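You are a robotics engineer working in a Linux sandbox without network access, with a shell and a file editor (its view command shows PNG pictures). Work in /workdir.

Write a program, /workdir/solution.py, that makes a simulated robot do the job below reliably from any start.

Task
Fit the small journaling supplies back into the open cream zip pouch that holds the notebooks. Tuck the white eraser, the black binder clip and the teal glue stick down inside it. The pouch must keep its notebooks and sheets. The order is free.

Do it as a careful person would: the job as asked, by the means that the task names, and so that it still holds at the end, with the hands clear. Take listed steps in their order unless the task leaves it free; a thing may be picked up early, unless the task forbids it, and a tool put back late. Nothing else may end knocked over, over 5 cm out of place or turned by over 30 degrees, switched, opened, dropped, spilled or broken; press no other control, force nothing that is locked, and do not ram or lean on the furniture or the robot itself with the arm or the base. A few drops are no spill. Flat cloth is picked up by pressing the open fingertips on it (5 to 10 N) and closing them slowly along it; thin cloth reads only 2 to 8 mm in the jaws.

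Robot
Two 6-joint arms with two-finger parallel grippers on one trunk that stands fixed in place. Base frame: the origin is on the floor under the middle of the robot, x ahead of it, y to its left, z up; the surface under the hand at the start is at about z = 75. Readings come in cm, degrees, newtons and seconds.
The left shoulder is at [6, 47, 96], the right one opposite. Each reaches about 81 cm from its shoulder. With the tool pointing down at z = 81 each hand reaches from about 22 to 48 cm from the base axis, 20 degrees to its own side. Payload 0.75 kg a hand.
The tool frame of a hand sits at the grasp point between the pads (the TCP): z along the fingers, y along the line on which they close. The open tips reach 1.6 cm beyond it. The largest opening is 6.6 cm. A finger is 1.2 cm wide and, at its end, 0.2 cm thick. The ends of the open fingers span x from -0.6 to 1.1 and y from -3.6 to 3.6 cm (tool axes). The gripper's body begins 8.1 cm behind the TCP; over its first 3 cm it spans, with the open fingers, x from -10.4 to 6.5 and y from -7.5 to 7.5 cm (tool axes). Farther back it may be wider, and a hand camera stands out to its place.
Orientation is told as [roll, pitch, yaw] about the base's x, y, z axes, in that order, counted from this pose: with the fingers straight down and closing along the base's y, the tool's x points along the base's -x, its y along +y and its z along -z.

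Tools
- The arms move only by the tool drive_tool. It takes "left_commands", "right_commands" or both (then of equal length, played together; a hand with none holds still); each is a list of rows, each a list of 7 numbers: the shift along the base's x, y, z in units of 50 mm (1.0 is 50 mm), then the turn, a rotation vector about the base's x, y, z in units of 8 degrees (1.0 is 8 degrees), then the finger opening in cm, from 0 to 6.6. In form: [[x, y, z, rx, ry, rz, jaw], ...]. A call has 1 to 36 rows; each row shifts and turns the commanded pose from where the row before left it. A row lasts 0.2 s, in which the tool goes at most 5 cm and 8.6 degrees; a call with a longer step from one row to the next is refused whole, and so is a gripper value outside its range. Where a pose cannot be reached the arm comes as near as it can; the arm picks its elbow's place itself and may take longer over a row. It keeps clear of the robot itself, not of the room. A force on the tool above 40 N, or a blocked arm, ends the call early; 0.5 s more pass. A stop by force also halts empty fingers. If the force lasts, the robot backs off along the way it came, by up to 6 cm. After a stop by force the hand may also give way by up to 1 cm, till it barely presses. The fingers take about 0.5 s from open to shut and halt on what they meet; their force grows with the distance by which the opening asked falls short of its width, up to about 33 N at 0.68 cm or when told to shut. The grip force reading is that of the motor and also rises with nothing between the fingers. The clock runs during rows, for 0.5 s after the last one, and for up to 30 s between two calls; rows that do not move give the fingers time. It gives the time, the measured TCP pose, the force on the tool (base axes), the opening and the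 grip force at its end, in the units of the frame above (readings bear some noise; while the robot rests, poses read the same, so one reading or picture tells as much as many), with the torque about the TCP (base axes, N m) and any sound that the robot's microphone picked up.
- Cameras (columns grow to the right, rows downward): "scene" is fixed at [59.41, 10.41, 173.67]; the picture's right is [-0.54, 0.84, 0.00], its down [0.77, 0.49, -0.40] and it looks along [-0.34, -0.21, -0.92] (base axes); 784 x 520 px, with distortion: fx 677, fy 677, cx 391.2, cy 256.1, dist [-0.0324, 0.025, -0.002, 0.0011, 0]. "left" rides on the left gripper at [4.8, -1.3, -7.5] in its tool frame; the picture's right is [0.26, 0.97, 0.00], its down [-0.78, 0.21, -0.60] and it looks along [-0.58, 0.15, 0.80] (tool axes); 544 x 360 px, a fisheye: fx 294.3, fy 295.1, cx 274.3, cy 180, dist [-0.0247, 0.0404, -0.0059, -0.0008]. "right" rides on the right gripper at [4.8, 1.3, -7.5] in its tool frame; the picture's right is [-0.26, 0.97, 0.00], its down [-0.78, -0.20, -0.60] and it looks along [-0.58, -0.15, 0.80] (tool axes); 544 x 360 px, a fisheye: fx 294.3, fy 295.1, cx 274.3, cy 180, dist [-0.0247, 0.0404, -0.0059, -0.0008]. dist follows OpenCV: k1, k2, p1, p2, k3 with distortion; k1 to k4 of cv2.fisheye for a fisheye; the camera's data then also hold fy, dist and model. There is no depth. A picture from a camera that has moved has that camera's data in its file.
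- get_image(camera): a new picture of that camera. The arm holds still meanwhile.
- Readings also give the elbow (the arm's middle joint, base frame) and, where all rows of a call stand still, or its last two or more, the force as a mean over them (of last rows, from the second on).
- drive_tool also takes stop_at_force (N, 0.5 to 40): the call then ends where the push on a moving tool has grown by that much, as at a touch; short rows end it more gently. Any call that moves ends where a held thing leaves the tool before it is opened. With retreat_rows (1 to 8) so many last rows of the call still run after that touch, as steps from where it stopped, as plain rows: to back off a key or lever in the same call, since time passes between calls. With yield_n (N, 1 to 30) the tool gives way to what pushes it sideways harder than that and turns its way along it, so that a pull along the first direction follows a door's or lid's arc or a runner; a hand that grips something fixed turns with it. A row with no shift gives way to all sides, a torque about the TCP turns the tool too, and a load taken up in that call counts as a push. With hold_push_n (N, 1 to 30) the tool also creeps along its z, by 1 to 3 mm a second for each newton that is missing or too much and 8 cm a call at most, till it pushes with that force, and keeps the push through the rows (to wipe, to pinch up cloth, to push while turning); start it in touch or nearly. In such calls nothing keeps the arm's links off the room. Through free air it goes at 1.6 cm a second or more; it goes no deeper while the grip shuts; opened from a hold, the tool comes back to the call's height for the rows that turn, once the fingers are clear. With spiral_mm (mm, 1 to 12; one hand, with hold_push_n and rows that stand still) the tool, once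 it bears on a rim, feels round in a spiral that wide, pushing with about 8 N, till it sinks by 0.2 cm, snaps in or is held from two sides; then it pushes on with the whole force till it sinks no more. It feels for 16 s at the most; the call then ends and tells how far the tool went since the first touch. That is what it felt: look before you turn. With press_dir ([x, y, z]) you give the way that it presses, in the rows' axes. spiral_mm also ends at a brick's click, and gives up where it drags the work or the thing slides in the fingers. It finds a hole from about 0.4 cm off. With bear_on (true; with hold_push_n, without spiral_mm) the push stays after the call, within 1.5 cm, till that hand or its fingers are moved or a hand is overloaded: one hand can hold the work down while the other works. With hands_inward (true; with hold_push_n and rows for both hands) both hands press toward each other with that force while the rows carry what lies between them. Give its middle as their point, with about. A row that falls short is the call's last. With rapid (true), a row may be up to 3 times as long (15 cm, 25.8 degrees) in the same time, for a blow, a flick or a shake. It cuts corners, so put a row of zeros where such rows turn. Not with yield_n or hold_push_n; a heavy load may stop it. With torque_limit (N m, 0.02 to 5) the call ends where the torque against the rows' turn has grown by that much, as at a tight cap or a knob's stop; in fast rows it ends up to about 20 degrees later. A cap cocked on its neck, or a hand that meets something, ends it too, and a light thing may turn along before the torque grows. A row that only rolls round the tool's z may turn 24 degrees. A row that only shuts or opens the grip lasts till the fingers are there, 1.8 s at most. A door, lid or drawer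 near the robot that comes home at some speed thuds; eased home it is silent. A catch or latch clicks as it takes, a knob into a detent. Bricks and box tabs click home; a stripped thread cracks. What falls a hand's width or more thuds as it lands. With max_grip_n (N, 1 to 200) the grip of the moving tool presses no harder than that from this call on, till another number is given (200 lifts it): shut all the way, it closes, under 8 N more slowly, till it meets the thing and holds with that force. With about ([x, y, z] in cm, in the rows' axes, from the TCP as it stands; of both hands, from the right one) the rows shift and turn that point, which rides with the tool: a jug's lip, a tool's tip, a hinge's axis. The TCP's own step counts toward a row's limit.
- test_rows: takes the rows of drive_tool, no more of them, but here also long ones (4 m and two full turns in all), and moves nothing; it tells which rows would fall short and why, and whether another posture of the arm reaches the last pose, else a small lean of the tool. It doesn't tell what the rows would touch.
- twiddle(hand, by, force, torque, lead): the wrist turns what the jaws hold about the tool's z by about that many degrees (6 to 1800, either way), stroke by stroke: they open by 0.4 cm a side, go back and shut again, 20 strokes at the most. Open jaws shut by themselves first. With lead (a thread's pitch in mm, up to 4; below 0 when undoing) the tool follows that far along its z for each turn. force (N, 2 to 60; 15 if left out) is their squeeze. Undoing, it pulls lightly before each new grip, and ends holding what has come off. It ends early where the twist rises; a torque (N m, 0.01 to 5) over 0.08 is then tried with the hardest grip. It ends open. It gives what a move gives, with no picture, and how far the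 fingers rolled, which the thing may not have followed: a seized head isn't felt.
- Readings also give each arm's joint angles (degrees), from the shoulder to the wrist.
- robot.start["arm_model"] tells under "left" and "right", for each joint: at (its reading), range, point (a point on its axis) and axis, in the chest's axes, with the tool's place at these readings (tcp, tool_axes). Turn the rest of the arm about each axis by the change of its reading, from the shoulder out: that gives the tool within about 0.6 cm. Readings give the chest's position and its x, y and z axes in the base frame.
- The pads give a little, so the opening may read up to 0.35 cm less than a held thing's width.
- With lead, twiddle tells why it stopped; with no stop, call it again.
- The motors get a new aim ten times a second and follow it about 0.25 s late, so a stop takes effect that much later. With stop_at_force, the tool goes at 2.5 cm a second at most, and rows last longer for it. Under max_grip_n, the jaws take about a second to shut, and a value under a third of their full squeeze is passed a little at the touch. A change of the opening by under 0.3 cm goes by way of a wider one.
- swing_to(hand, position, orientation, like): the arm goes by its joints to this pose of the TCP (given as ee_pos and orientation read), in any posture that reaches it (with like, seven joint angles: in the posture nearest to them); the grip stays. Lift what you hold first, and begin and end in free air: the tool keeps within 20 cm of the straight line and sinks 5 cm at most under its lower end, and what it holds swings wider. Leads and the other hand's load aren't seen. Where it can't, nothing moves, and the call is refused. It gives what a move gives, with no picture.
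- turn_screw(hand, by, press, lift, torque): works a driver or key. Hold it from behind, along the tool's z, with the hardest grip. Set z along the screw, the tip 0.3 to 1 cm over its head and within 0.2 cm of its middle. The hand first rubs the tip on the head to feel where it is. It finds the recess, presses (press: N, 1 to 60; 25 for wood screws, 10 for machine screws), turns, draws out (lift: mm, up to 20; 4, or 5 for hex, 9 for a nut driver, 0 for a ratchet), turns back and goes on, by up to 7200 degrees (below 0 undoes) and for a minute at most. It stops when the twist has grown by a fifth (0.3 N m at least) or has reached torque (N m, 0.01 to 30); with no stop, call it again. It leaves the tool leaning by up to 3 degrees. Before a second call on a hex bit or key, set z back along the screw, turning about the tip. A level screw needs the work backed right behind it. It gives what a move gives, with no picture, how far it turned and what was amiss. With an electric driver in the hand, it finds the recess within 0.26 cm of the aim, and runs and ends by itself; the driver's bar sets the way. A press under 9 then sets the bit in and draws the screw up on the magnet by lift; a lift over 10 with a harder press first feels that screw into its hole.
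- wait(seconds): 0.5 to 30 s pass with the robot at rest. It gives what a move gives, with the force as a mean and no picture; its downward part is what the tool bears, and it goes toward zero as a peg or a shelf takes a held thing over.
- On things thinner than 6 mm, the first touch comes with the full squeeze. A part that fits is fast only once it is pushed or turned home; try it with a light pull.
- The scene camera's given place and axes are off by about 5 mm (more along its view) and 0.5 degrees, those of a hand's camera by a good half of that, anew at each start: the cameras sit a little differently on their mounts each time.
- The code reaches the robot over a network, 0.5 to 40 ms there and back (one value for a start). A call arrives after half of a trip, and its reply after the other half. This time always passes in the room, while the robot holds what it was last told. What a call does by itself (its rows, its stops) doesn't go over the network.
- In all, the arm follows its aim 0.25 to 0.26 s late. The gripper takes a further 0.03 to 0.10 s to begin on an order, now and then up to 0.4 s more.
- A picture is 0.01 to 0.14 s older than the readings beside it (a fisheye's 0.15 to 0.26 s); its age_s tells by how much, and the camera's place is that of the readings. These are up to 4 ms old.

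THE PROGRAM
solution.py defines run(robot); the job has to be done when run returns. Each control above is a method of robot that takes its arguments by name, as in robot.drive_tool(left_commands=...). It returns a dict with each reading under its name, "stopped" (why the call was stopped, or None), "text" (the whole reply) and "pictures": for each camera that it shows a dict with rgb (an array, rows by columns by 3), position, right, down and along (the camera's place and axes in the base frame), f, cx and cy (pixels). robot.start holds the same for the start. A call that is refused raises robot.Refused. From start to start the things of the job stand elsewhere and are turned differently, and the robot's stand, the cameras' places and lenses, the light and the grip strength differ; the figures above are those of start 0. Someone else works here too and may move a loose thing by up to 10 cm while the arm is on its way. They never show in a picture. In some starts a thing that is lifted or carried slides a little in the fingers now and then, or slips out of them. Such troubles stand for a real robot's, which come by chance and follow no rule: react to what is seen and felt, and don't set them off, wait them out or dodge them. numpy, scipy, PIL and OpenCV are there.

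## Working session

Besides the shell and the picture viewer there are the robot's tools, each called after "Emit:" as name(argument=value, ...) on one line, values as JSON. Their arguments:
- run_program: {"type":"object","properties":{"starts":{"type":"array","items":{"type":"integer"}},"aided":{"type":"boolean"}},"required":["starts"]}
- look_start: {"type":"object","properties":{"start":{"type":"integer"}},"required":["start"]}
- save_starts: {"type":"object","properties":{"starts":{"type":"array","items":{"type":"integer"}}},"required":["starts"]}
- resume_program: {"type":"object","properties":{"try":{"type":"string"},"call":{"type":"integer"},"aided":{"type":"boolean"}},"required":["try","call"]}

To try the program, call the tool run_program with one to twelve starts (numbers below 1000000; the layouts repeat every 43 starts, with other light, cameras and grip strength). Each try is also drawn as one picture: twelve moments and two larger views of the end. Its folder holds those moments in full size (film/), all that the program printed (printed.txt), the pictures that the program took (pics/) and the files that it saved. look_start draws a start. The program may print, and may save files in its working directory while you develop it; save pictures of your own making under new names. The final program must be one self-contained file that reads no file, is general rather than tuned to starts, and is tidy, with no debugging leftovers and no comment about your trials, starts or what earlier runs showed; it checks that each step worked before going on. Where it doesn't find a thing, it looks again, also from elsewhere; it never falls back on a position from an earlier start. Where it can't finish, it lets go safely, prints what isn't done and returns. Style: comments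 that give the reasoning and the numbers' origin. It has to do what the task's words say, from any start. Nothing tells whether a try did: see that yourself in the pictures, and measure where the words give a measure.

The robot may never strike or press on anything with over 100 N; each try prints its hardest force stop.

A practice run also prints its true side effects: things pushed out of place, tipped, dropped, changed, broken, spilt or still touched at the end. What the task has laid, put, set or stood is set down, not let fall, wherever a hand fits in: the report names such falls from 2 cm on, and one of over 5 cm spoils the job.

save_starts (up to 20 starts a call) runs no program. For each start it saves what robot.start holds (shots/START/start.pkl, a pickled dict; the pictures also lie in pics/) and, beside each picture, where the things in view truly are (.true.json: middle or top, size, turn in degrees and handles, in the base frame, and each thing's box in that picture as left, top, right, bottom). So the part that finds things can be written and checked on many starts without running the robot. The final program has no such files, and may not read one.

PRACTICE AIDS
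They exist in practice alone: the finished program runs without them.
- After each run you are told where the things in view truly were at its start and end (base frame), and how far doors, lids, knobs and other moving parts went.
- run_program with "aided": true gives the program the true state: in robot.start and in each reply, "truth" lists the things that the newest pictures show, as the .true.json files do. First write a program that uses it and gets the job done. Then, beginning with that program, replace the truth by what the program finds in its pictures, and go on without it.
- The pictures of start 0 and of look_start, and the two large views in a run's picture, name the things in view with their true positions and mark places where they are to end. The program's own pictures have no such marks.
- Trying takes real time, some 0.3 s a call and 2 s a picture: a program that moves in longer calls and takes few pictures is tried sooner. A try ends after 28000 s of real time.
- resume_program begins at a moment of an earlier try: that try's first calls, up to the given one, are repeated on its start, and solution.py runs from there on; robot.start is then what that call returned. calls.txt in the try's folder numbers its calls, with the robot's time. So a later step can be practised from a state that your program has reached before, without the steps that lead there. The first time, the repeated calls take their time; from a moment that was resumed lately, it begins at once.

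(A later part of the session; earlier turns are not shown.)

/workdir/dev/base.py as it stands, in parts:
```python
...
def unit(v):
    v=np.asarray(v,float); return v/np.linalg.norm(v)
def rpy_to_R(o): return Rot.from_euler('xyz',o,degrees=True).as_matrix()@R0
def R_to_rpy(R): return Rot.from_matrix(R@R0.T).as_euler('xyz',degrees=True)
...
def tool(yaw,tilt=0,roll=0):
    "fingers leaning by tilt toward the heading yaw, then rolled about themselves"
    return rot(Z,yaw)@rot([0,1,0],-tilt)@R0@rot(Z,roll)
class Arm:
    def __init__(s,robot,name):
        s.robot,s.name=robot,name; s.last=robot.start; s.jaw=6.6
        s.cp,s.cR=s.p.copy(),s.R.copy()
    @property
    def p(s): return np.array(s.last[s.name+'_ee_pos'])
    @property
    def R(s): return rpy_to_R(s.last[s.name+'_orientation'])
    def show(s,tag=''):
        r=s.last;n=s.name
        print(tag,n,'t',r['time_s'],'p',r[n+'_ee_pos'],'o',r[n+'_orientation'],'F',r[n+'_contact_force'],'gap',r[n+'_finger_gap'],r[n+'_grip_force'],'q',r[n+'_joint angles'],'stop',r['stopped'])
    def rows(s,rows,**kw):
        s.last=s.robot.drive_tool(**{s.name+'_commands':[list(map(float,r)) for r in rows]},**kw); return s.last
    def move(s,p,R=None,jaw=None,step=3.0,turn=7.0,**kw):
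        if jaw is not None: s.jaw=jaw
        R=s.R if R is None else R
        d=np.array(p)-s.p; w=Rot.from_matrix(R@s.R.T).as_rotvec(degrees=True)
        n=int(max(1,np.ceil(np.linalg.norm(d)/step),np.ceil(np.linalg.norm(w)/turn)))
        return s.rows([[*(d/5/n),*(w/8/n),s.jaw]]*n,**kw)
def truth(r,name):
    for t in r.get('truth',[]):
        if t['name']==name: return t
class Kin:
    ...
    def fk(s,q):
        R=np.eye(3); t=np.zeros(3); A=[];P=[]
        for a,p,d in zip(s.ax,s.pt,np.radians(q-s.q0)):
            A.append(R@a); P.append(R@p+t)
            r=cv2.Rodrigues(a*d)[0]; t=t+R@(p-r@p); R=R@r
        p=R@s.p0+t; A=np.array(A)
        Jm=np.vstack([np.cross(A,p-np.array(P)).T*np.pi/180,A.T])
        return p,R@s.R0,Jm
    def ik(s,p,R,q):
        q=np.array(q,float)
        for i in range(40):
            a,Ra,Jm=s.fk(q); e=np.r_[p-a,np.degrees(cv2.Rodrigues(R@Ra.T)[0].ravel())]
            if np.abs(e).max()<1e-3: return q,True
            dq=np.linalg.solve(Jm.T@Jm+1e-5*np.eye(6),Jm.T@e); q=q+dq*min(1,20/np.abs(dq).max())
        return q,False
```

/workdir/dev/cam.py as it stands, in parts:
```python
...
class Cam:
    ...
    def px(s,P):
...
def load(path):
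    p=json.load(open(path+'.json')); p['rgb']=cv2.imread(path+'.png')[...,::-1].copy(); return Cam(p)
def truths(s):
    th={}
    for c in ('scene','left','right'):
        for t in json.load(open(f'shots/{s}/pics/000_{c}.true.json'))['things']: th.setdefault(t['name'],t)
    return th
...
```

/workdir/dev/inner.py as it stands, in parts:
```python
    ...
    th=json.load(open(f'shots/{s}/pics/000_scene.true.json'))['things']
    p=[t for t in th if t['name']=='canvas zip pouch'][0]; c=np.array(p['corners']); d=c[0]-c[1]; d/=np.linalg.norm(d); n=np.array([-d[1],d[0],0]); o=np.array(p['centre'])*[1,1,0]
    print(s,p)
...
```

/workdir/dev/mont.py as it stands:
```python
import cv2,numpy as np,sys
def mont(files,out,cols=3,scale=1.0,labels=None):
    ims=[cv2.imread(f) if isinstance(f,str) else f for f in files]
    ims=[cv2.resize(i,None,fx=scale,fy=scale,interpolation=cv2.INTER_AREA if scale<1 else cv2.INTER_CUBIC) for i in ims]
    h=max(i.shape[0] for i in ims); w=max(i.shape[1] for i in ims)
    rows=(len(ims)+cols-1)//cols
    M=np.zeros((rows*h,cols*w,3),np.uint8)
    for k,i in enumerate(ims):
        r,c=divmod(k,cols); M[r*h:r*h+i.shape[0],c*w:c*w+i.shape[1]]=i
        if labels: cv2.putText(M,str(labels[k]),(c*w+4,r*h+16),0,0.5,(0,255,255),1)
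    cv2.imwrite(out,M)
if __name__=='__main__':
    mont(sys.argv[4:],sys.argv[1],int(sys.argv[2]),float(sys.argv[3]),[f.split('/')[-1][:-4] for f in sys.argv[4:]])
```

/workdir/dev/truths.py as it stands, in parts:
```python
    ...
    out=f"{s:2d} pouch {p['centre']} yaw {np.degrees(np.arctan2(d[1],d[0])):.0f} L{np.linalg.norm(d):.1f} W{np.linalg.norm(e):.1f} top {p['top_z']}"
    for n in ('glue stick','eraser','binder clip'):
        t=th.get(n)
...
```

View /workdir/view/m.png

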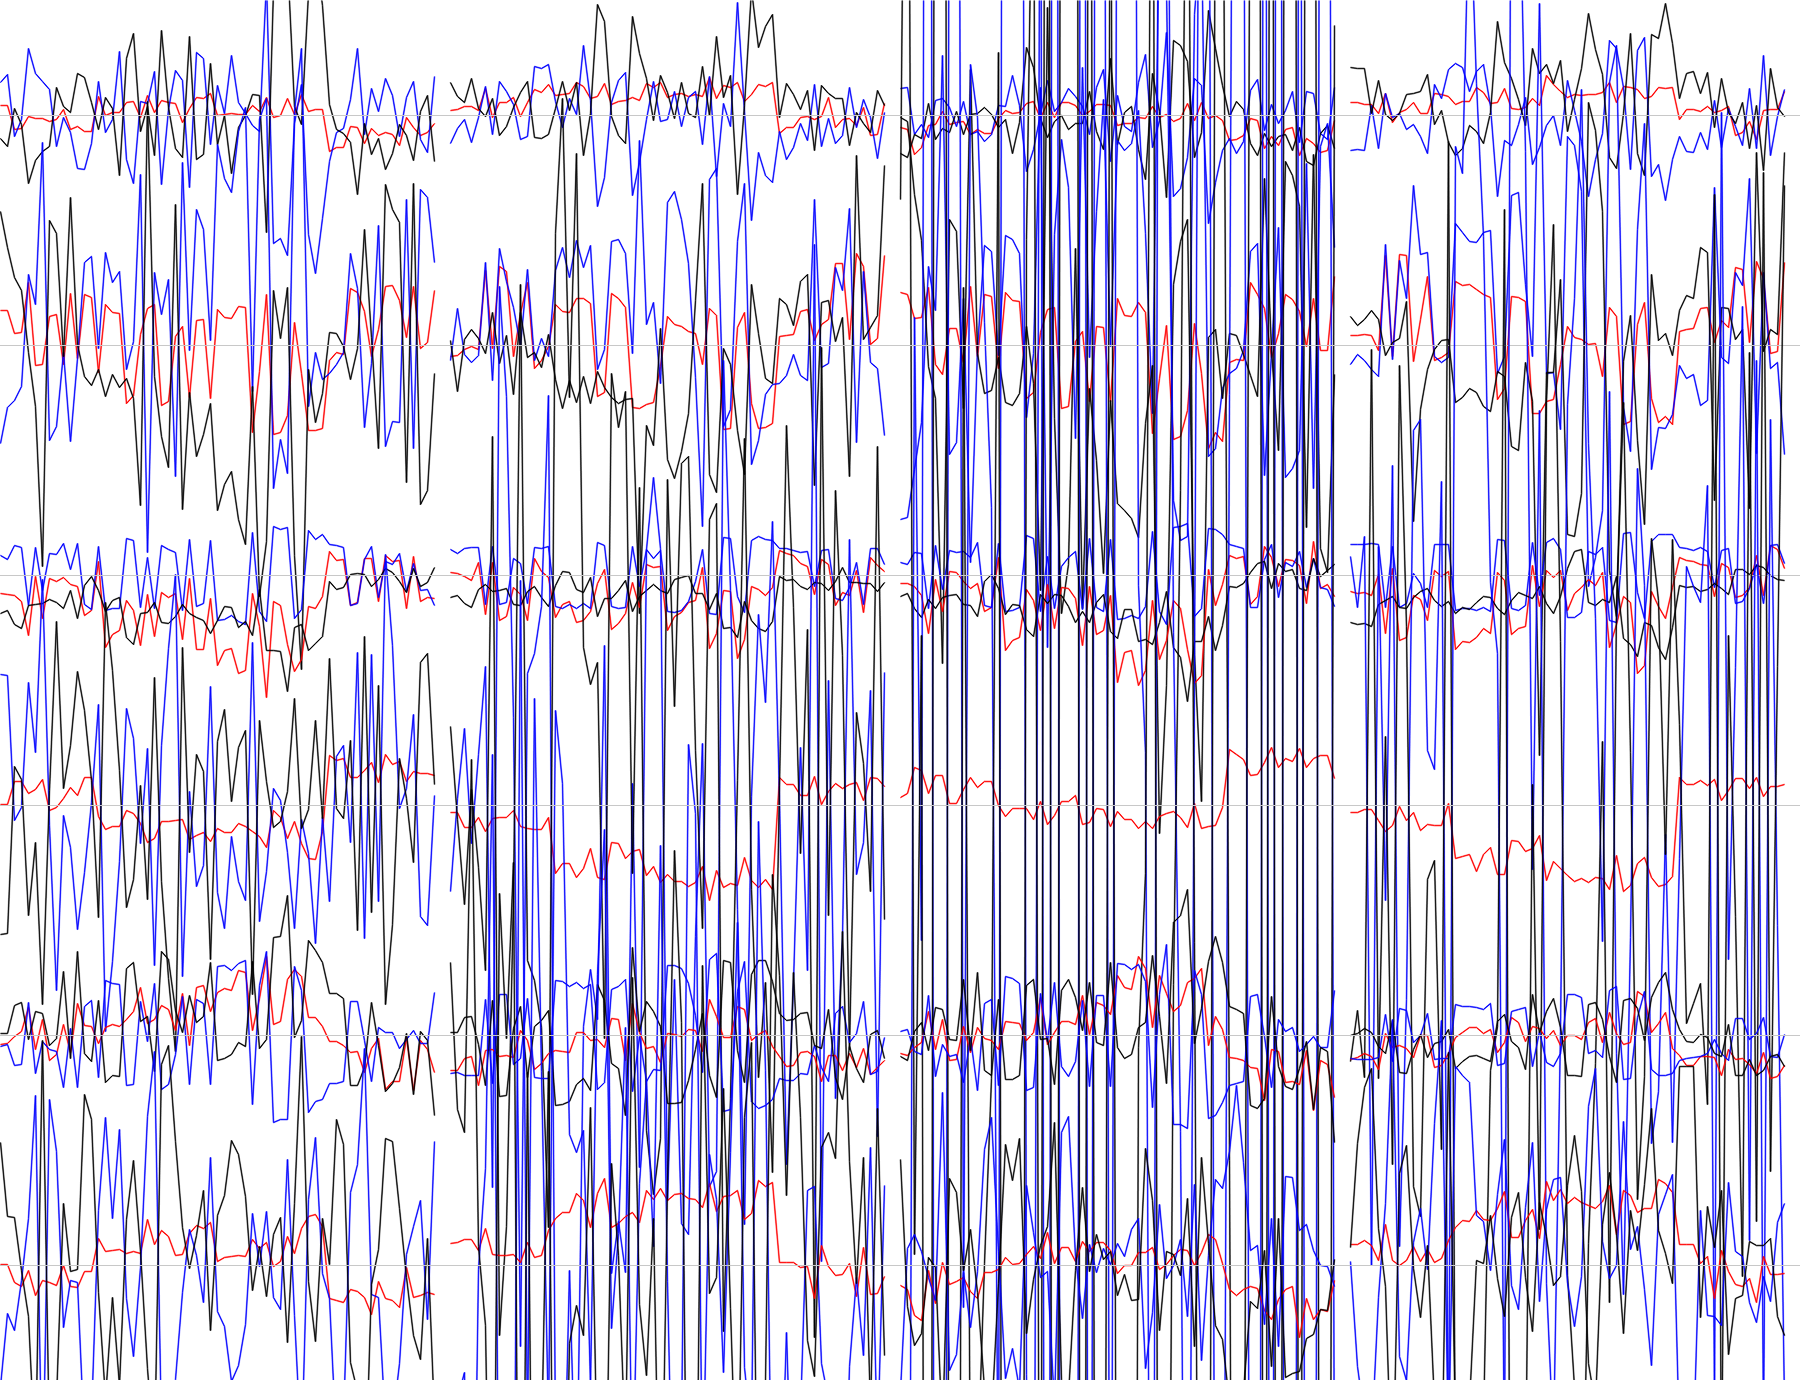

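```bash
cd /workdir; cat > dev/lag3.py <<'E'
import sys; sys.path.insert(0,'dev')
from base import *
from scipy.optimize import least_squares
np.set_printoptions(precision=2,suppress=True,linewidth=200,sign=' ',floatmode='fixed')
for f in sys.argv[1:]:
  am,ca,cpos,log=pickle.load(open(f,'rb'))
  st={'arm_model':am,'chest axes':ca,'chest position':cpos}
  for arm in ('left','right'):
    K=Kin(st,arm); prev=None; D=[]
    for name,cp,cR,r in log:
        if name!=arm: continue
        q=np.array(r[name+'_joint angles'])[K.J]
        p=np.array(r[name+'_ee_pos']);R=rpy_to_R(r[name+'_orientation'])
        qm,_=K.ik(p,R,q); Jm=K.fk(qm)[2]
        rho=np.hypot(*(p-K.pt[1])[:2]); el=np.array(r[name+'_elbow']); re=np.hypot(*(p-el)[:2])
        if prev is not None: D.append((qm-prev,np.linalg.inv(Jm),cp-p,cR,R,rho,re,qm))
        prev=qm
    def lags(x):
        Ro=Rot.from_rotvec(np.radians(x[3:6])).as_matrix()
        return np.array([Ji@np.r_[dp+x[:3],Rot.from_matrix(cR@Ro@R.T).as_rotvec(degrees=True)] for mv,Ji,dp,cR,R,_,_,_ in D])
    MV=np.array([d[0] for d in D]); S=np.sign(MV)*(np.abs(MV)>.4); rho=np.array([d[5] for d in D])
    def res(x):
        l=lags(x); g=(rho[:,None]-50)/20
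        return ((l-S*(x[6:12]+x[12:18]*g)-np.r_[0,x[18],x[19],0,x[20],0]-np.r_[0,x[21],x[22],0,x[23],0]*g)*np.abs(S))
    o=least_squares(lambda x:np.r_[res(x).ravel(),x*.02],np.zeros(24)); x=o.x
    print(arm,'off',x[:6],'d',x[6:12],'dslope',x[12:18],'b',x[18:21],x[21:24],'res',np.sqrt((res(x)**2).sum(0)/np.abs(S).sum(0)))
    print('   start pose',K.p0,R_to_rpy(K.R0))
E
python3 dev/lag3.py runs/008_start2/log.pkl runs/008_start45/log.pkl
```

```text
left off [-0.07  0.10  0.85  0.72 -0.92 -0.03] d [ 0.20  1.16  0.61  0.23  0.42  0.25] dslope [-0.02  0.38  0.12  0.01 -0.00  0.04] b [-1.58 -0.25  0.10] [-0.48  0.14 -0.19] res [ 0.11  0.13  0.26  0.16  0.24  0.22]
   start pose [  37.09   24.74  106.42] [ 0.38  0.46 -0.07]
right off [-0.08 -0.15  0.63 -1.29 -0.64 -0.03] d [ 0.19  1.15  0.56  0.24  0.29  0.28] dslope [-0.04  0.25  0.04  0.08  0.03 -0.03] b [-1.45  0.42 -0.81] [-0.69  0.18 -0.07] res [ 0.12  0.11  0.16  0.14  0.22  0.19]
   start pose [ 28.47  -5.61 106.29] [-0.65  0.25 -0.02]
left off [ 0.07 -0.05  0.68  0.48 -0.97 -0.02] d [ 0.18  1.20  0.66  0.19  0.39  0.23] dslope [-0.03  0.38  0.21 -0.01  0.01 -0.07] b [-1.03 -0.74  0.05] [-0.56 -0.12  0.10] res [ 0.15  0.21  0.30  0.17  0.31  0.20]
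   start pose [  41.49   31.38  106.40] [ 0.28  0.50 -0.09]
right off [-0.13 -0.19  1.07 -1.16 -0.65  0.03] d [ 0.18  1.21  0.63  0.20  0.20  0.25] dslope [-0.04  0.27  0.09  0.01 -0.03 -0.07] b [-1.73 -0.08 -0.01] [-0.59  0.20 -0.26] res [ 0.16  0.17  0.24  0.16  0.22  0.23]
   start pose [ 27.73  -8.52 108.66] [-0.65  0.30  0.08]
```

```bash
cd /workdir; python3 - <<'E'
s=open('dev/base.py').read()
a=s.index('class Arm:'); b=s.index('def truth(')
new='''def rv(R): return Rot.from_matrix(R).as_rotvec(degrees=True)
def rm(w): return Rot.from_rotvec(w,degrees=True).as_matrix()
class Arm:
    def __init__(s,robot,name,r=None):
        s.robot,s.name=robot,name; s.last=r or robot.start; s.jaw=6.6
        s.K=Kin(robot.start if 'arm_model' in robot.start else pickle.load(open(MODEL,'rb')),name); s.sync()
        s.cp,s.cR=s.p.copy(),s.R.copy(); s.s=np.zeros(6)
    def sync(s):
        s.p=np.array(s.last[s.name+'_ee_pos']); s.R=rpy_to_R(s.last[s.name+'_orientation'])
        s.q=s.K.ik(s.p,s.R,np.array(s.last[s.name+'_joint angles'])[s.K.J])[0]
    def show(s,tag=''):
        r=s.last;n=s.name
        print(tag,n,'t',r['time_s'],'p',r[n+'_ee_pos'],'o',r[n+'_orientation'],'F',r[n+'_contact_force'],'gap',r[n+'_finger_gap'],r[n+'_grip_force'],'stop',r['stopped'])
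    def play(s,p):
        g=(np.hypot(*(p-s.K.pt[1])[:2])-50)/20
        return np.array([.19,1.15+.3*g,.58+.1*g,.2,.28,.24])
    def send(s,poses,**kw):
        rows=[]
        for p,R in poses:
            d=p-s.cp; w=rv(R@s.cR.T); n=int(max(1,np.ceil(np.linalg.norm(d)/4.9),np.ceil(np.linalg.norm(w)/8.4)))
            rows+=[[*map(float,d/5/n),*map(float,w/8/n),float(s.jaw)]]*n; s.cp,s.cR=p,R
        for i in range(0,len(rows),36):
            s.last=s.robot.drive_tool(**{s.name+'_commands':rows[i:i+36]},**kw)
        s.sync()
    def path(s,way,step=3.0,turn=7.0,hold=0,gain=1.0,**kw):
        K=s.K; qc0=K.ik(s.cp,s.cR,s.q)[0]
        pc,Rc,_=K.fk(s.q+s.s); op,oR=s.cp-pc,Rc.T@s.cR
        q=s.q.copy(); st=s.s.copy(); a,Ra=s.p,s.R; poses=[]; run=np.zeros(6)
        for p,R in way:
            d=np.asarray(p)-a; w=rv(R@Ra.T); n=int(max(1,np.ceil(np.linalg.norm(d)/step),np.ceil(np.linalg.norm(w)/turn)))
            for k in range(1,n+1):
                pk=a+d*k/n; qk,ok=K.ik(pk,rm(w*k/n)@Ra,q); assert ok,('unreachable',pk)
                dq=qk-q; D=s.play(pk); run=np.where(run*dq>0,run+dq,dq)
                st=np.where(np.abs(run)>.05,np.sign(run)*D*gain,st); q=qk
                pc,Rc,_=K.fk(q+st); poses.append((pc+op,Rc@oR))
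            a,Ra=np.asarray(p,float),R
        q0=s.q; s.send(poses+poses[-1:]*hold,**kw)
        D=s.play(s.p); moved=s.q-q0
        s.s=np.where(np.abs(moved)>.25,np.sign(st)*D,np.clip(st+q-s.q,-D,D))
    def goto(s,p,R=None,jaw=None,tol=0.12,tries=4,**kw):
        if jaw is not None: s.jaw=jaw
        R=s.R if R is None else R; p=np.array(p,float); errs=[]
        for i in range(tries):
            s.path([(p,R)],hold=1,**kw); e=np.linalg.norm(s.p-p); a=np.linalg.norm(rv(s.R@R.T)); errs.append((round(e,2),round(a,1)))
            if e<tol and a<tol*8: break
        return errs
    def grip(s,jaw,n=1,**kw):
        s.jaw=jaw; s.send([(s.cp,s.cR)]*n,**kw)
MODEL='/workdir/shots/35/start.pkl'
def brief(r,names=('glue stick','eraser','binder clip','canvas zip pouch','yellow notebook')):
    out=''
    for n in names:
        t=truth(r,n)
        if t:
            q=np.array(t['centre'])-PO; out+=f" {n[:6]} u{q@PU:.2f} v{q@PV:.2f} z{q[2]:.1f} t{t.get('tilt','')} {t.get('top_z',t.get('foot_top_z'))} |"
    print(out)
def setframe(P):
    global PO,PU,PV,PYAW
    k=np.array(P['corners']); PO=np.array(P['centre'])*[1,1,0]; PU=unit((k[0]-k[1]+k[3]-k[2])*[1,1,0]); PV=np.cross(Z,PU); PYAW=np.degrees(np.arctan2(PU[1],PU[0]))
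def W(u,v,z): return PO+u*PU+v*PV+z*Z
'''
open('dev/base.py','w').write(s[:a]+new+s[b:])
E
cat dev/base.py > solution.py; cat >> solution.py <<'E'
def run(robot):
    L=Arm(robot,'left'); setframe(truth(robot.start,'canvas zip pouch'))
    G=truth(robot.start,'glue stick'); g=np.array(G['centre'])
    R=tool(-20,0)
    print(L.goto(g+[0,0,9],R,jaw=4)); print(L.goto(g+[0,0,4.9],R))
    L.grip(0); L.goto(L.p+[0,0,14],tries=1)
    R=tool(PYAW,0)
    def put(u,v,foot,**kw):
        print(L.goto(W(u,v,foot+4.85)+off,R,**kw)); L.show()
    off=np.array([0,0,4.9]); put(-6,0.1,89)
    G=truth(robot.get_image(camera='left'),'glue stick'); off=L.p-np.array(G['centre']); print(off,G)
    put(-6,0.1,86.8); brief(robot.get_image(camera='left'))
    put(-8.8,0.2,86.8,step=.5); brief(robot.get_image(camera='left')); robot.get_image(camera='scene')
    for z in (85.5,84,82.5,81,79.5,78.5):
        put(-8.8,0.2,z,step=.5,tries=1); brief(robot.get_image(camera='left')); robot.get_image(camera='scene')
    L.grip(3,2); L.goto(L.p+[0,0,8],tries=1);  brief(robot.get_image(camera='left')); brief(robot.get_image(camera='scene'))
E
cat > dev/last.sh <<'E'
d=$(ls -d /workdir/runs/*|tail -1); cut -c1-${1:-220} $d/printed.txt | sed 's/np.float64//g'
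E
cat > dev/pics.py <<'E'
import sys,glob,cv2; sys.path.insert(0,'/workdir/dev')
from mont import mont
from cam import *
# usage: pics.py run-glob [scene-centre x y]
d=sorted(glob.glob('/workdir/runs/'+sys.argv[1]+'*'))[-1]
f=sorted(glob.glob(d+'/pics/*.png')); f=[x for x in f if '/000_' not in x]
lo=int(sys.argv[2]) if len(sys.argv)>2 else 0; hi=int(sys.argv[3]) if len(sys.argv)>3 else 999
f=f[lo:hi]; s=int(d.split('start')[-1])%43; o=np.array(truths(s)['canvas zip pouch']['centre'])
ims=[]
for x in f:
    im=cv2.imread(x)
    if 'scene' in x:
        c=load(x[:-4]); a,b=c.px(o+[0,0,3]); k=c.f[0]/np.linalg.norm(c.c-o)*32/400
        im=cv2.warpAffine(im,np.array([[k,0,a-200*k],[0,k,b-150*k]]),(400,300),flags=cv2.INTER_CUBIC|cv2.WARP_INVERSE_MAP)
    else: im=im[0:300,72:472]
    ims.append(im)
mont(ims,'/workdir/view/m.png',min(4,len(ims)),1 if len(ims)>8 else 1.1,[x.split('/')[-1][:-4] for x in f])
E
```

```text
(no output)
```

Emit:
run_program(starts=[35], aided=true)

```text
start 35: the program ran to its end; ended at 33 s after 38 calls; force stops 0; side effects: none; picture: runs/009_start35/film.png
truly, at the start (base frame, cm): glue stick middle [35.6, 26.0, 79.8], turned 131.0 degrees; canvas zip pouch middle [58.4, 36.5, 80.8]; eraser middle [29.8, 5.7, 75.6], turned -100.0 degrees; binder clip middle [47.2, 9.2, 75.8], turned -132.0 degrees; zip pull middle [66.3, 41.0, 87.7], turned to -5.5 degrees (shut 0.0, open 25.0)
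truly, at the end (base frame, cm): glue stick middle [51.7, 31.5, 80.5], turned -178.0 degrees; canvas zip pouch middle [58.2, 36.4, 80.6]; eraser middle [29.8, 5.7, 75.6], turned -100.0 degrees; binder clip middle [47.2, 9.2, 75.8], turned -132.0 degrees; sticker sheet middle [59.5, 34.2, 80.7], its own corners [[55.1, 30.5, 75.1], [64.3, 37.5, 75.1], [63.9, 38.0, 86.2], [54.8, 30.9, 86.2]], 11% lying open; sticker sheet middle [59.4, 34.3, 80.5], its own corners [[54.7, 30.5, 75.1], [64.4, 37.9, 75.1], [64.1, 38.2, 85.9], [54.5, 30.7, 85.9]], 11% lying open; kraft card middle [59.9, 34.3, 80.7], its own corners [[56.5, 31.4, 75.1], [63.6, 36.9, 75.1], [63.3, 37.4, 86.3], [56.2, 31.8, 86.3]], 13% lying open; yellow notebook cover middle [58.5, 37.4, 80.7], turned to -0.0 degrees (shut 0.0, open 180.0); grey notebook cover middle [58.9, 36.1, 80.3], turned to -0.0 degrees (shut 0.0, open 180.0); yellow notebook middle [58.9, 36.9, 80.8], turned 124.0 degrees; grey notebook middle [59.4, 35.4, 80.2], turned 127.0 degrees; white memo book middle [57.9, 38.0, 80.3], turned -54.0 degrees; white memo book cover middle [57.5, 38.5, 80.4], turned to -0.0 degrees (shut 0.0, open 180.0); black sticker album cover middle [57.1, 38.9, 80.0], turned to -0.0 degrees (shut 0.0, open 180.0); black sticker album middle [57.3, 38.7, 79.9], turned -52.0 degrees; zip pull middle [65.9, 40.8, 87.7], turned to -3.0 degrees (shut 0.0, open 25.0)
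truly, parts that move: zip pull turns from 0 (shut) to 25 (open) degrees: -5.5 at the start, -5.5 to -3 on the way, -3 at the end; black sticker album cover turns from 0 (shut) to 180 (open) degrees: -0 at the start, -0 to -0 on the way, -0 at the end; white memo book cover turns from 0 (shut) to 180 (open) degrees: -0 at the start, -0 to -0 on the way, -0 at the end; grey notebook cover turns from 0 (shut) to 180 (open) degrees: -0 at the start, -0 to -0 on the way, -0 at the end; yellow notebook cover turns from 0 (shut) to 180 (open) degrees: 0 at the start, 0 to 0 on the way, -0 at the end; key ring turns from 0 (shut) to 120 (open) degrees: -3.5 at the start, -5.3 to -3.5 on the way, -5.3 at the end; lobster clasp turns from 0 (shut) to 110 (open) degrees: -1.4 at the start, -1.5 to -1.4 on the way, -1.5 at the end
31.39, 95.22] o [-0.1, 0.0, 37.8] F [5.9, -1.3, 6.4] gap 2.32 32.8 stop None
 glue s u-8.80 v0.17 z90.4 t2 [85.5, 95.3] | eraser u-41.42 v-7.16 z75.6 t0 [75.0, 76.2] | binder u-25.46 v-14.92 z75.8 t0 [75.0, 76.7] | canvas u0.00 v0.00 z80.8 t 87.8 | yellow u0.64 v0.02 z80.8 t90 [75.1, 86.5] |
[(np.float64(0.15), np.float64(0.5))]
 left t 20.0 p [51.15, 31.36, 93.78] o [-0.3, -0.1, 36.9] F [4.9, -1.5, 7.6] gap 2.32 32.5 stop None
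 glue s u-8.80 v0.17 z89.0 t2 [84.1, 93.9] | eraser u-41.42 v-7.16 z75.6 t0 [75.0, 76.2] | binder u-25.46 v-14.92 z75.8 t0 [75.0, 76.7] | canvas u0.00 v0.00 z80.8 t 87.8 | yellow u0.64 v0.02 z80.8 t90 [75.1, 86.5] |
[(np.float64(0.1), np.float64(0.3))]
 left t 21.6 p [51.11, 31.38, 92.16] o [0.2, 0.2, 37.3] F [4.6, -0.4, 6.8] gap 2.32 33.0 stop None
 glue s u-8.88 v0.23 z87.3 t1 [82.4, 92.2] | eraser u-41.42 v-7.16 z75.6 t0 [75.0, 76.2] | binder u-25.46 v-14.92 z75.8 t0 [75.0, 76.7] | canvas u-0.08 v0.06 z80.8 t 87.8 | yellow u0.64 v0.02 z80.8 t90 [75.1, 86.5] |
[(np.float64(0.03), np.float64(0.3))]
 left t 23.1 p [51.22, 31.36, 90.64] o [0.1, -0.3, 37.3] F [4.8, -0.6, 6.9] gap 2.32 32.9 stop None
 glue s u-8.72 v0.11 z85.8 t2 [80.9, 90.7] | eraser u-41.42 v-7.16 z75.6 t0 [75.0, 76.2] | binder u-25.46 v-14.92 z75.8 t0 [75.0, 76.7] | canvas u-0.08 v0.06 z80.8 t 87.8 | yellow u0.64 v0.02 z80.8 t91 [75.1, 86.5] |
[(np.float64(0.09), np.float64(0.2))]
 left t 24.7 p [51.15, 31.34, 89.21] o [-0.2, 0.0, 37.3] F [5.2, -1.1, 7.2] gap 2.32 33.2 stop None
 glue s u-8.86 v0.09 z84.4 t2 [79.5, 89.3] | eraser u-41.42 v-7.16 z75.6 t0 [75.0, 76.2] | binder u-25.46 v-14.92 z75.8 t0 [75.0, 76.7] | canvas u-0.14 v-0.02 z80.7 t 87.8 | yellow u0.64 v0.02 z80.8 t91 [75.1, 86.5] |
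[(np.float64(0.09), np.float64(0.3))]
 left t 26.1 p [51.13, 31.34, 88.09] o [0.1, 0.2, 37.5] F [5.4, -2.6, 7.6] gap 2.32 32.7 stop None
 glue s u-8.94 v0.15 z83.3 t1 [78.4, 88.2] | eraser u-41.42 v-7.16 z75.6 t0 [75.0, 76.2] | binder u-25.46 v-14.92 z75.8 t0 [75.0, 76.7] | canvas u-0.22 v0.04 z80.5 t 87.7 | yellow u0.64 v0.02 z80.8 t90 [75.1, 86.5] |
 glue s u-8.36 v0.08 z80.5 t2 [75.6, 85.4] | eraser u-41.42 v-7.16 z75.6 t0 [75.0, 76.2] | binder u-25.46 v-14.92 z75.8 t0 [75.0, 76.7] | canvas u-0.22 v0.04 z80.6 t 87.7 | yellow u0.64 v0.02 z80.8 t91 [75.1, 86.5] |
 glue s u-8.36 v0.08 z80.5 t2 [75.6, 85.4] | eraser u-41.42 v-7.16 z75.6 t0 [75.0, 76.2] | binder u-25.46 v-14.92 z75.8 t0 [75.0, 76.7] | canvas u-0.22 v0.04 z80.6 t 87.7 | yellow u0.64 v0.02 z80.8 t91 [75.1, 86.5] |
```

```bash
cd /workdir; sh dev/last.sh; python3 dev/pics.py '' 2
```

```text
[((0.67), (0.5)), ((0.1), (0.5))]
[((0.08), (0.4))]
[((0.76), (0.9)), ((0.14), (0.1)), ((0.09), (0.2))]
 left t 12.3 p [53.52, 33.01, 98.79] o [-0.1, -0.1, 37.4] F [21.8, -7.0, 2.7] gap 2.32 33.0 stop None
[-0.08  0.01  4.79] {'name': 'glue stick', 'centre': [53.6, 33.0, 94.0], 'size': [2.5, 2.4, 9.7], 'yaw': -170.0, 'tilt': 2, 'foot_top_z': [89.1, 98.9]}
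[((0.19), (0.2)), ((0.06), (0.3))]
 left t 14.2 p [53.52, 32.95, 96.49] o [0.3, 0.0, 37.2] F [-23.1, 8.1, -7.1] gap 2.32 32.2 stop None
 glue s u-6.00 v0.05 z91.7 t2 [86.8, 96.6] | eraser u-41.42 v-7.16 z75.6 t0 [75.0, 76.2] | binder u-25.46 v-14.92 z75.8 t0 [75.0, 76.7] | canvas u0.00 v0.00 z80.8 t 87.8 | yellow u0.64 v0.02 z80.8 t90 [75.1, 86.5] |
[((0.17), (0.1)), ((0.09), (0.1))]
 left t 17.0 p [51.24, 31.4, 96.4] o [0.1, 0.0, 37.2] F [16.6, -6.5, -1.2] gap 2.32 33.4 stop None
 glue s u-8.72 v0.11 z91.6 t2 [86.7, 96.5] | eraser u-41.42 v-7.16 z75.6 t0 [75.0, 76.2] | binder u-25.46 v-14.92 z75.8 t0 [75.0, 76.7] | canvas u0.00 v0.00 z80.8 t 87.8 | yellow u0.64 v0.02 z80.8 t90 [75.1, 86.5] |
[((0.1), (0.5))]
 left t 18.4 p [51.16, 31.39, 95.22] o [-0.1, 0.0, 37.8] F [5.9, -1.3, 6.4] gap 2.32 32.8 stop None
 glue s u-8.80 v0.17 z90.4 t2 [85.5, 95.3] | eraser u-41.42 v-7.16 z75.6 t0 [75.0, 76.2] | binder u-25.46 v-14.92 z75.8 t0 [75.0, 76.7] | canvas u0.00 v0.00 z80.8 t 87.8 | yellow u0.64 v0.02 z80.8 t90 [75.1, 86.5] |
[((0.15), (0.5))]
 left t 20.0 p [51.15, 31.36, 93.78] o [-0.3, -0.1, 36.9] F [4.9, -1.5, 7.6] gap 2.32 32.5 stop None
 glue s u-8.80 v0.17 z89.0 t2 [84.1, 93.9] | eraser u-41.42 v-7.16 z75.6 t0 [75.0, 76.2] | binder u-25.46 v-14.92 z75.8 t0 [75.0, 76.7] | canvas u0.00 v0.00 z80.8 t 87.8 | yellow u0.64 v0.02 z80.8 t90 [75.1, 86.5] |
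[((0.1), (0.3))]
 left t 21.6 p [51.11, 31.38, 92.16] o [0.2, 0.2, 37.3] F [4.6, -0.4, 6.8] gap 2.32 33.0 stop None
 glue s u-8.88 v0.23 z87.3 t1 [82.4, 92.2] | eraser u-41.42 v-7.16 z75.6 t0 [75.0, 76.2] | binder u-25.46 v-14.92 z75.8 t0 [75.0, 76.7] | canvas u-0.08 v0.06 z80.8 t 87.8 | yellow u0.64 v0.02 z80.8 t90 [75.1, 86.5] |
[((0.03), (0.3))]
 left t 23.1 p [51.22, 31.36, 90.64] o [0.1, -0.3, 37.3] F [4.8, -0.6, 6.9] gap 2.32 32.9 stop None
 glue s u-8.72 v0.11 z85.8 t2 [80.9, 90.7] | eraser u-41.42 v-7.16 z75.6 t0 [75.0, 76.2] | binder u-25.46 v-14.92 z75.8 t0 [75.0, 76.7] | canvas u-0.08 v0.06 z80.8 t 87.8 | yellow u0.64 v0.02 z80.8 t91 [75.1, 86.5] |
[((0.09), (0.2))]
 left t 24.7 p [51.15, 31.34, 89.21] o [-0.2, 0.0, 37.3] F [5.2, -1.1, 7.2] gap 2.32 33.2 stop None
 glue s u-8.86 v0.09 z84.4 t2 [79.5, 89.3] | eraser u-41.42 v-7.16 z75.6 t0 [75.0, 76.2] | binder u-25.46 v-14.92 z75.8 t0 [75.0, 76.7] | canvas u-0.14 v-0.02 z80.7 t 87.8 | yellow u0.64 v0.02 z80.8 t91 [75.1, 86.5] |
[((0.09), (0.3))]
 left t 26.1 p [51.13, 31.34, 88.09] o [0.1, 0.2, 37.5] F [5.4, -2.6, 7.6] gap 2.32 32.7 stop None
 glue s u-8.94 v0.15 z83.3 t1 [78.4, 88.2] | eraser u-41.42 v-7.16 z75.6 t0 [75.0, 76.2] | binder u-25.46 v-14.92 z75.8 t0 [75.0, 76.7] | canvas u-0.22 v0.04 z80.5 t 87.7 | yellow u0.64 v0.02 z80.8 t90 [75.1, 86.5] |
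 glue s u-8.36 v0.08 z80.5 t2 [75.6, 85.4] | eraser u-41.42 v-7.16 z75.6 t0 [75.0, 76.2] | binder u-25.46 v-14.92 z75.8 t0 [75.0, 76.7] | canvas u-0.22 v0.04 z80.6 t 87.7 | yellow u0.64 v0.02 z80.8 t91 [75.1, 86.5] |
 glue s u-8.36 v0.08 z80.5 t2 [75.6, 85.4] | eraser u-41.42 v-7.16 z75.6 t0 [75.0, 76.2] | binder u-25.46 v-14.92 z75.8 t0 [75.0, 76.7] | canvas u-0.22 v0.04 z80.6 t 87.7 | yellow u0.64 v0.02 z80.8 t91 [75.1, 86.5] |
```

View /workdir/view/m.png

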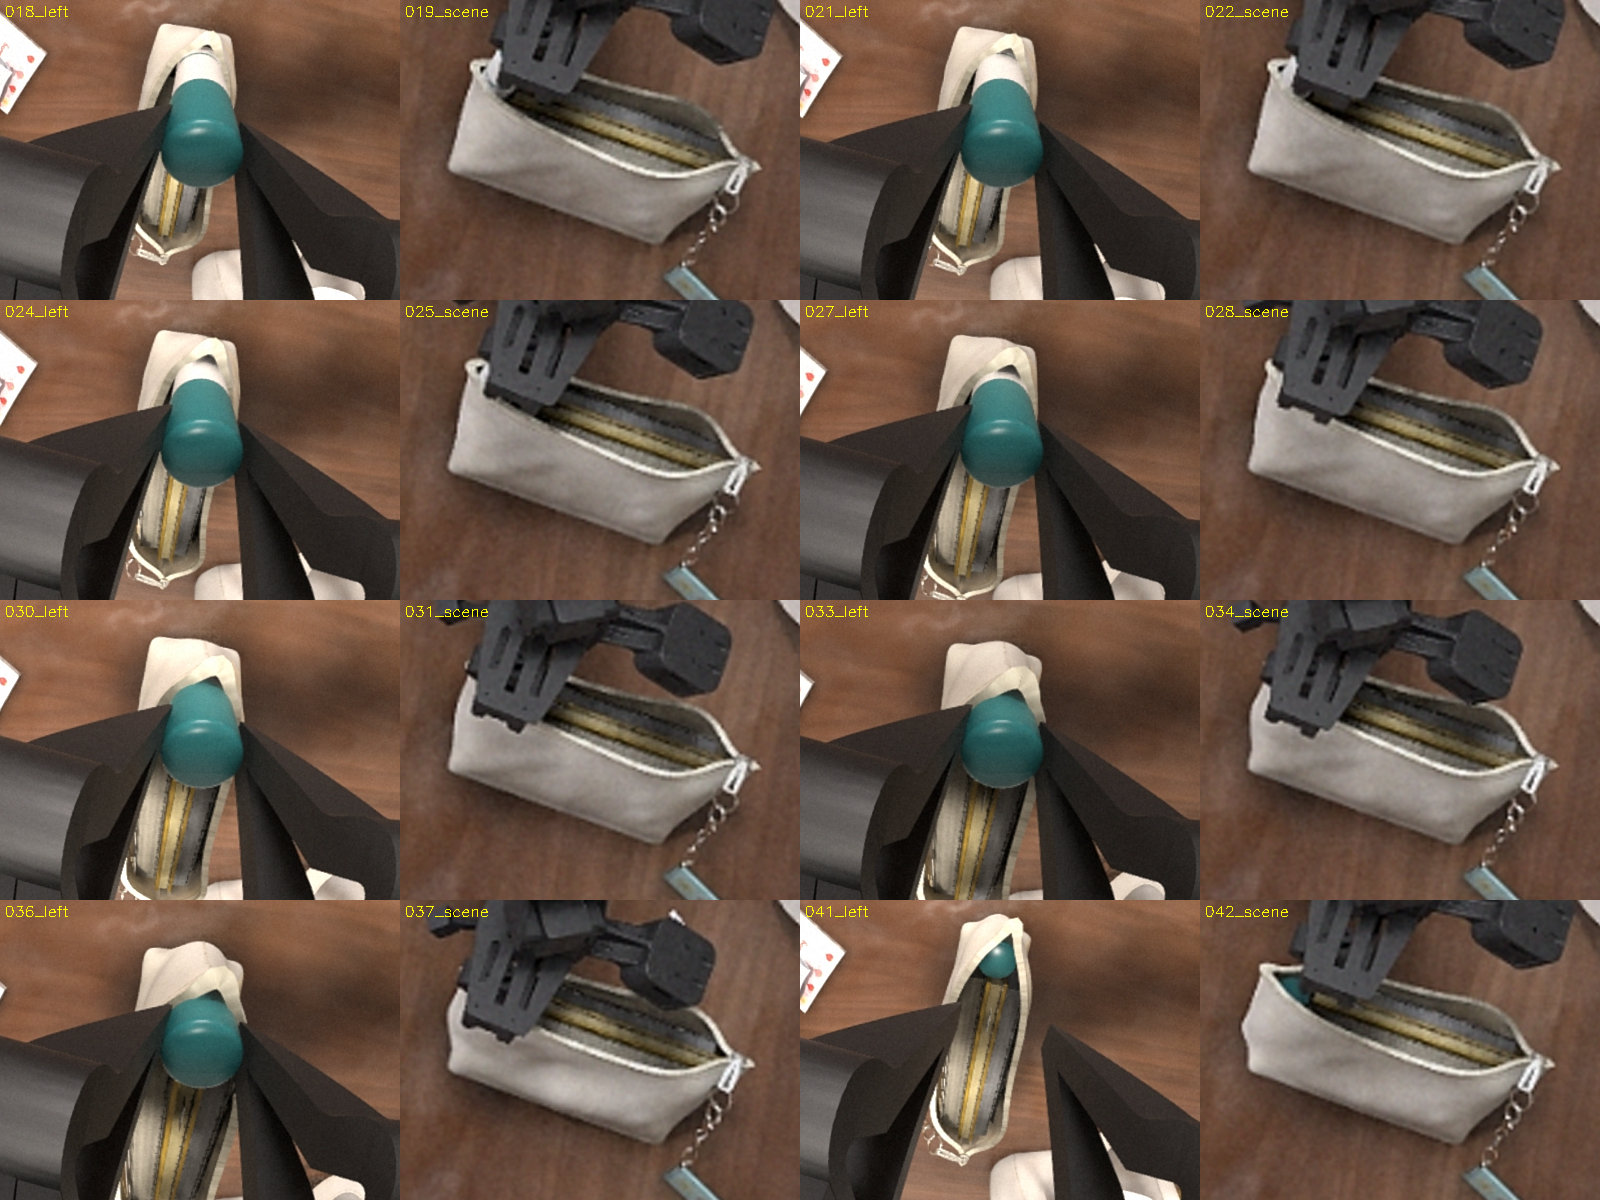

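```bash
cd /workdir; sed -i 's/errs.append((round(e,2),round(a,1)))/errs.append(float(round(e,2)))/' dev/base.py; cat dev/base.py > solution.py; cat >> solution.py <<'E'
def run(robot):
    L=Arm(robot,'right'); setframe(truth(robot.start,'canvas zip pouch'))
    C=truth(robot.start,'binder clip'); c=np.array(C['centre']); E=truth(robot.start,'eraser'); e=np.array(E['centre'])
    for t,yaw,tilt,h in ((c,-11,0,8),(c,-11,0,3),(c,79,0,3),(c,79,35,2.5),(c,-11,40,2.5),(e,21,0,8),(e,21,40,2.5)):
        print(L.goto(t+[0,0,h],tool(yaw,tilt),tries=2)); robot.get_image(camera='right')
        if h<4 and tilt>0: L.goto(L.p+[0,0,5],tries=1)
E
```

```text
(no output)
```

Emit:
run_program(starts=[0], aided=true)

```text
start 0: the program ran to its end; ended at 26 s after 24 calls; force stops 0; side effects: none; picture: runs/010_start0/film.png
truly, at the start (base frame, cm): glue stick middle [35.1, 12.5, 79.8], turned 152.0 degrees; canvas zip pouch middle [57.1, -15.5, 80.8]; eraser middle [39.0, -5.3, 75.6], turned 21.0 degrees; binder clip middle [36.7, -11.7, 75.8], turned -101.0 degrees; sticker sheet middle [56.3, -18.0, 80.7], its own corners [[50.5, -17.3, 75.1], [62.0, -18.9, 75.1], [62.1, -18.5, 86.2], [50.6, -17.0, 86.2]], 10% lying open; sticker sheet middle [56.3, -17.8, 80.5], its own corners [[50.2, -17.1, 75.1], [62.3, -18.7, 75.1], [62.4, -18.5, 85.9], [50.3, -16.9, 85.9]], 10% lying open; kraft card middle [56.6, -18.2, 80.7], its own corners [[52.2, -17.8, 75.1], [61.1, -18.9, 75.1], [61.1, -18.5, 86.3], [52.2, -17.4, 86.3]], 12% lying open; grey notebook middle [57.0, -17.0, 80.2], turned 83.0 degrees; grey notebook cover middle [57.1, -16.2, 80.3], turned to -0.0 degrees (shut 0.0, open 180.0); yellow notebook cover middle [57.8, -14.9, 80.7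], turned to 0.0 degrees (shut 0.0, open 180.0); yellow notebook middle [57.7, -15.6, 80.8], turned 82.0 degrees; white memo book middle [57.9, -14.0, 80.3], turned -90.0 degrees; white memo book cover middle [58.0, -13.3, 80.4], turned to -0.0 degrees (shut 0.0, open 180.0); black sticker album cover middle [57.9, -12.8, 80.0], turned to -0.0 degrees (shut 0.0, open 180.0); black sticker album middle [57.9, -13.1, 79.9], turned -97.0 degrees; zip pull middle [65.9, -17.8, 87.7], turned to -5.5 degrees (shut 0.0, open 25.0)
truly, at the end (base frame, cm): glue stick middle [35.1, 12.5, 79.8], turned 152.0 degrees; canvas zip pouch middle [57.1, -15.5, 80.8]; eraser middle [39.0, -5.3, 75.6], turned 21.0 degrees; binder clip middle [39.8, -17.3, 75.8], turned -96.0 degrees; white memo book cover middle [58.0, -13.4, 80.4], turned to -0.0 degrees (shut 0.0, open 180.0); white memo book middle [57.9, -14.0, 80.3], turned -94.0 degrees; yellow notebook cover middle [57.8, -14.9, 80.7], turned to 0.0 degrees (shut 0.0, open 180.0); sticker sheet middle [56.3, -17.8, 80.5], its own corners [[50.2, -17.1, 75.1], [62.3, -18.7, 75.1], [62.4, -18.5, 85.9], [50.3, -16.9, 85.9]], 10% lying open; yellow notebook middle [57.7, -15.6, 80.8], turned 82.0 degrees; sticker sheet middle [56.3, -18.0, 80.7], its own corners [[50.5, -17.3, 75.1], [62.0, -18.9, 75.1], [62.1, -18.5, 86.2], [50.6, -17.0, 86.2]], 10% lying open; grey notebook middle [57.0, -17.0, 80.2], turned 83.0 degrees; kraft card middle [56.6, -18.2, 80.7], its own corners [[52.2, -17.8, 75.1], [61.1, -18.9, 75.1], [61.1, -18.5, 86.3], [52.2, -17.4, 86.3]], 12% lying open; pouch zip slider middle [66.3, -16.5, 87.5], turned 168.0 degrees; zip pull middle [65.9, -17.9, 87.7], turned to -5.4 degrees (shut 0.0, open 25.0);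 key ring middle [65.6, -19.2, 86.8], turned to -3.3 degrees (shut 0.0, open 120.0); lobster clasp middle [65.7, -20.3, 84.7], turned to -1.4 degrees (shut 0.0, open 110.0)
truly, parts that move: grey notebook cover turns from 0 (shut) to 180 (open) degrees: -0 at the start, -0 to -0 on the way, -0 at the end; yellow notebook cover turns from 0 (shut) to 180 (open) degrees: 0 at the start, 0 to 0 on the way, 0 at the end; white memo book cover turns from 0 (shut) to 180 (open) degrees: -0 at the start, -0 to -0 on the way, -0 at the end; black sticker album cover turns from 0 (shut) to 180 (open) degrees: -0 at the start, -0 to -0 on the way, -0 at the end; zip pull turns from 0 (shut) to 25 (open) degrees: -5.5 at the start, -5.5 to -5.4 on the way, -5.4 at the end; key ring turns from 0 (shut) to 120 (open) degrees: -3.5 at the start, -3.5 to -3.3 on the way, -3.3 at the end; lobster clasp turns from 0 (shut) to 110 (open) degrees: -1.4 at the start, -1.4 to -1.4 on the way, -1.4 at the end; pink sticker book cover turns from 0 (shut) to 180 (open) degrees: -0 at the start, -0 to -0 on the way, -0 at the end
[0.61, 0.05]
[0.33, 0.22]
[0.56, 0.31]
[0.67, 0.73]
[3.44, 0.64]
[1.1, 0.99]
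[0.56, 0.37]
```

```bash
cd /workdir; sh dev/last.sh; python3 -c "
import sys,glob,cv2; sys.path.insert(0,'dev')
from mont import mont
f=sorted(glob.glob(sorted(glob.glob('runs/*'))[-1]+'/pics/*right.png'))[1:]
mont([cv2.imread(x)[0:220,160:400] for x in f],'view/m.png',4,2)
"
```

```text
[0.61, 0.05]
[0.33, 0.22]
[0.56, 0.31]
[0.67, 0.73]
[3.44, 0.64]
[1.1, 0.99]
[0.56, 0.37]
```

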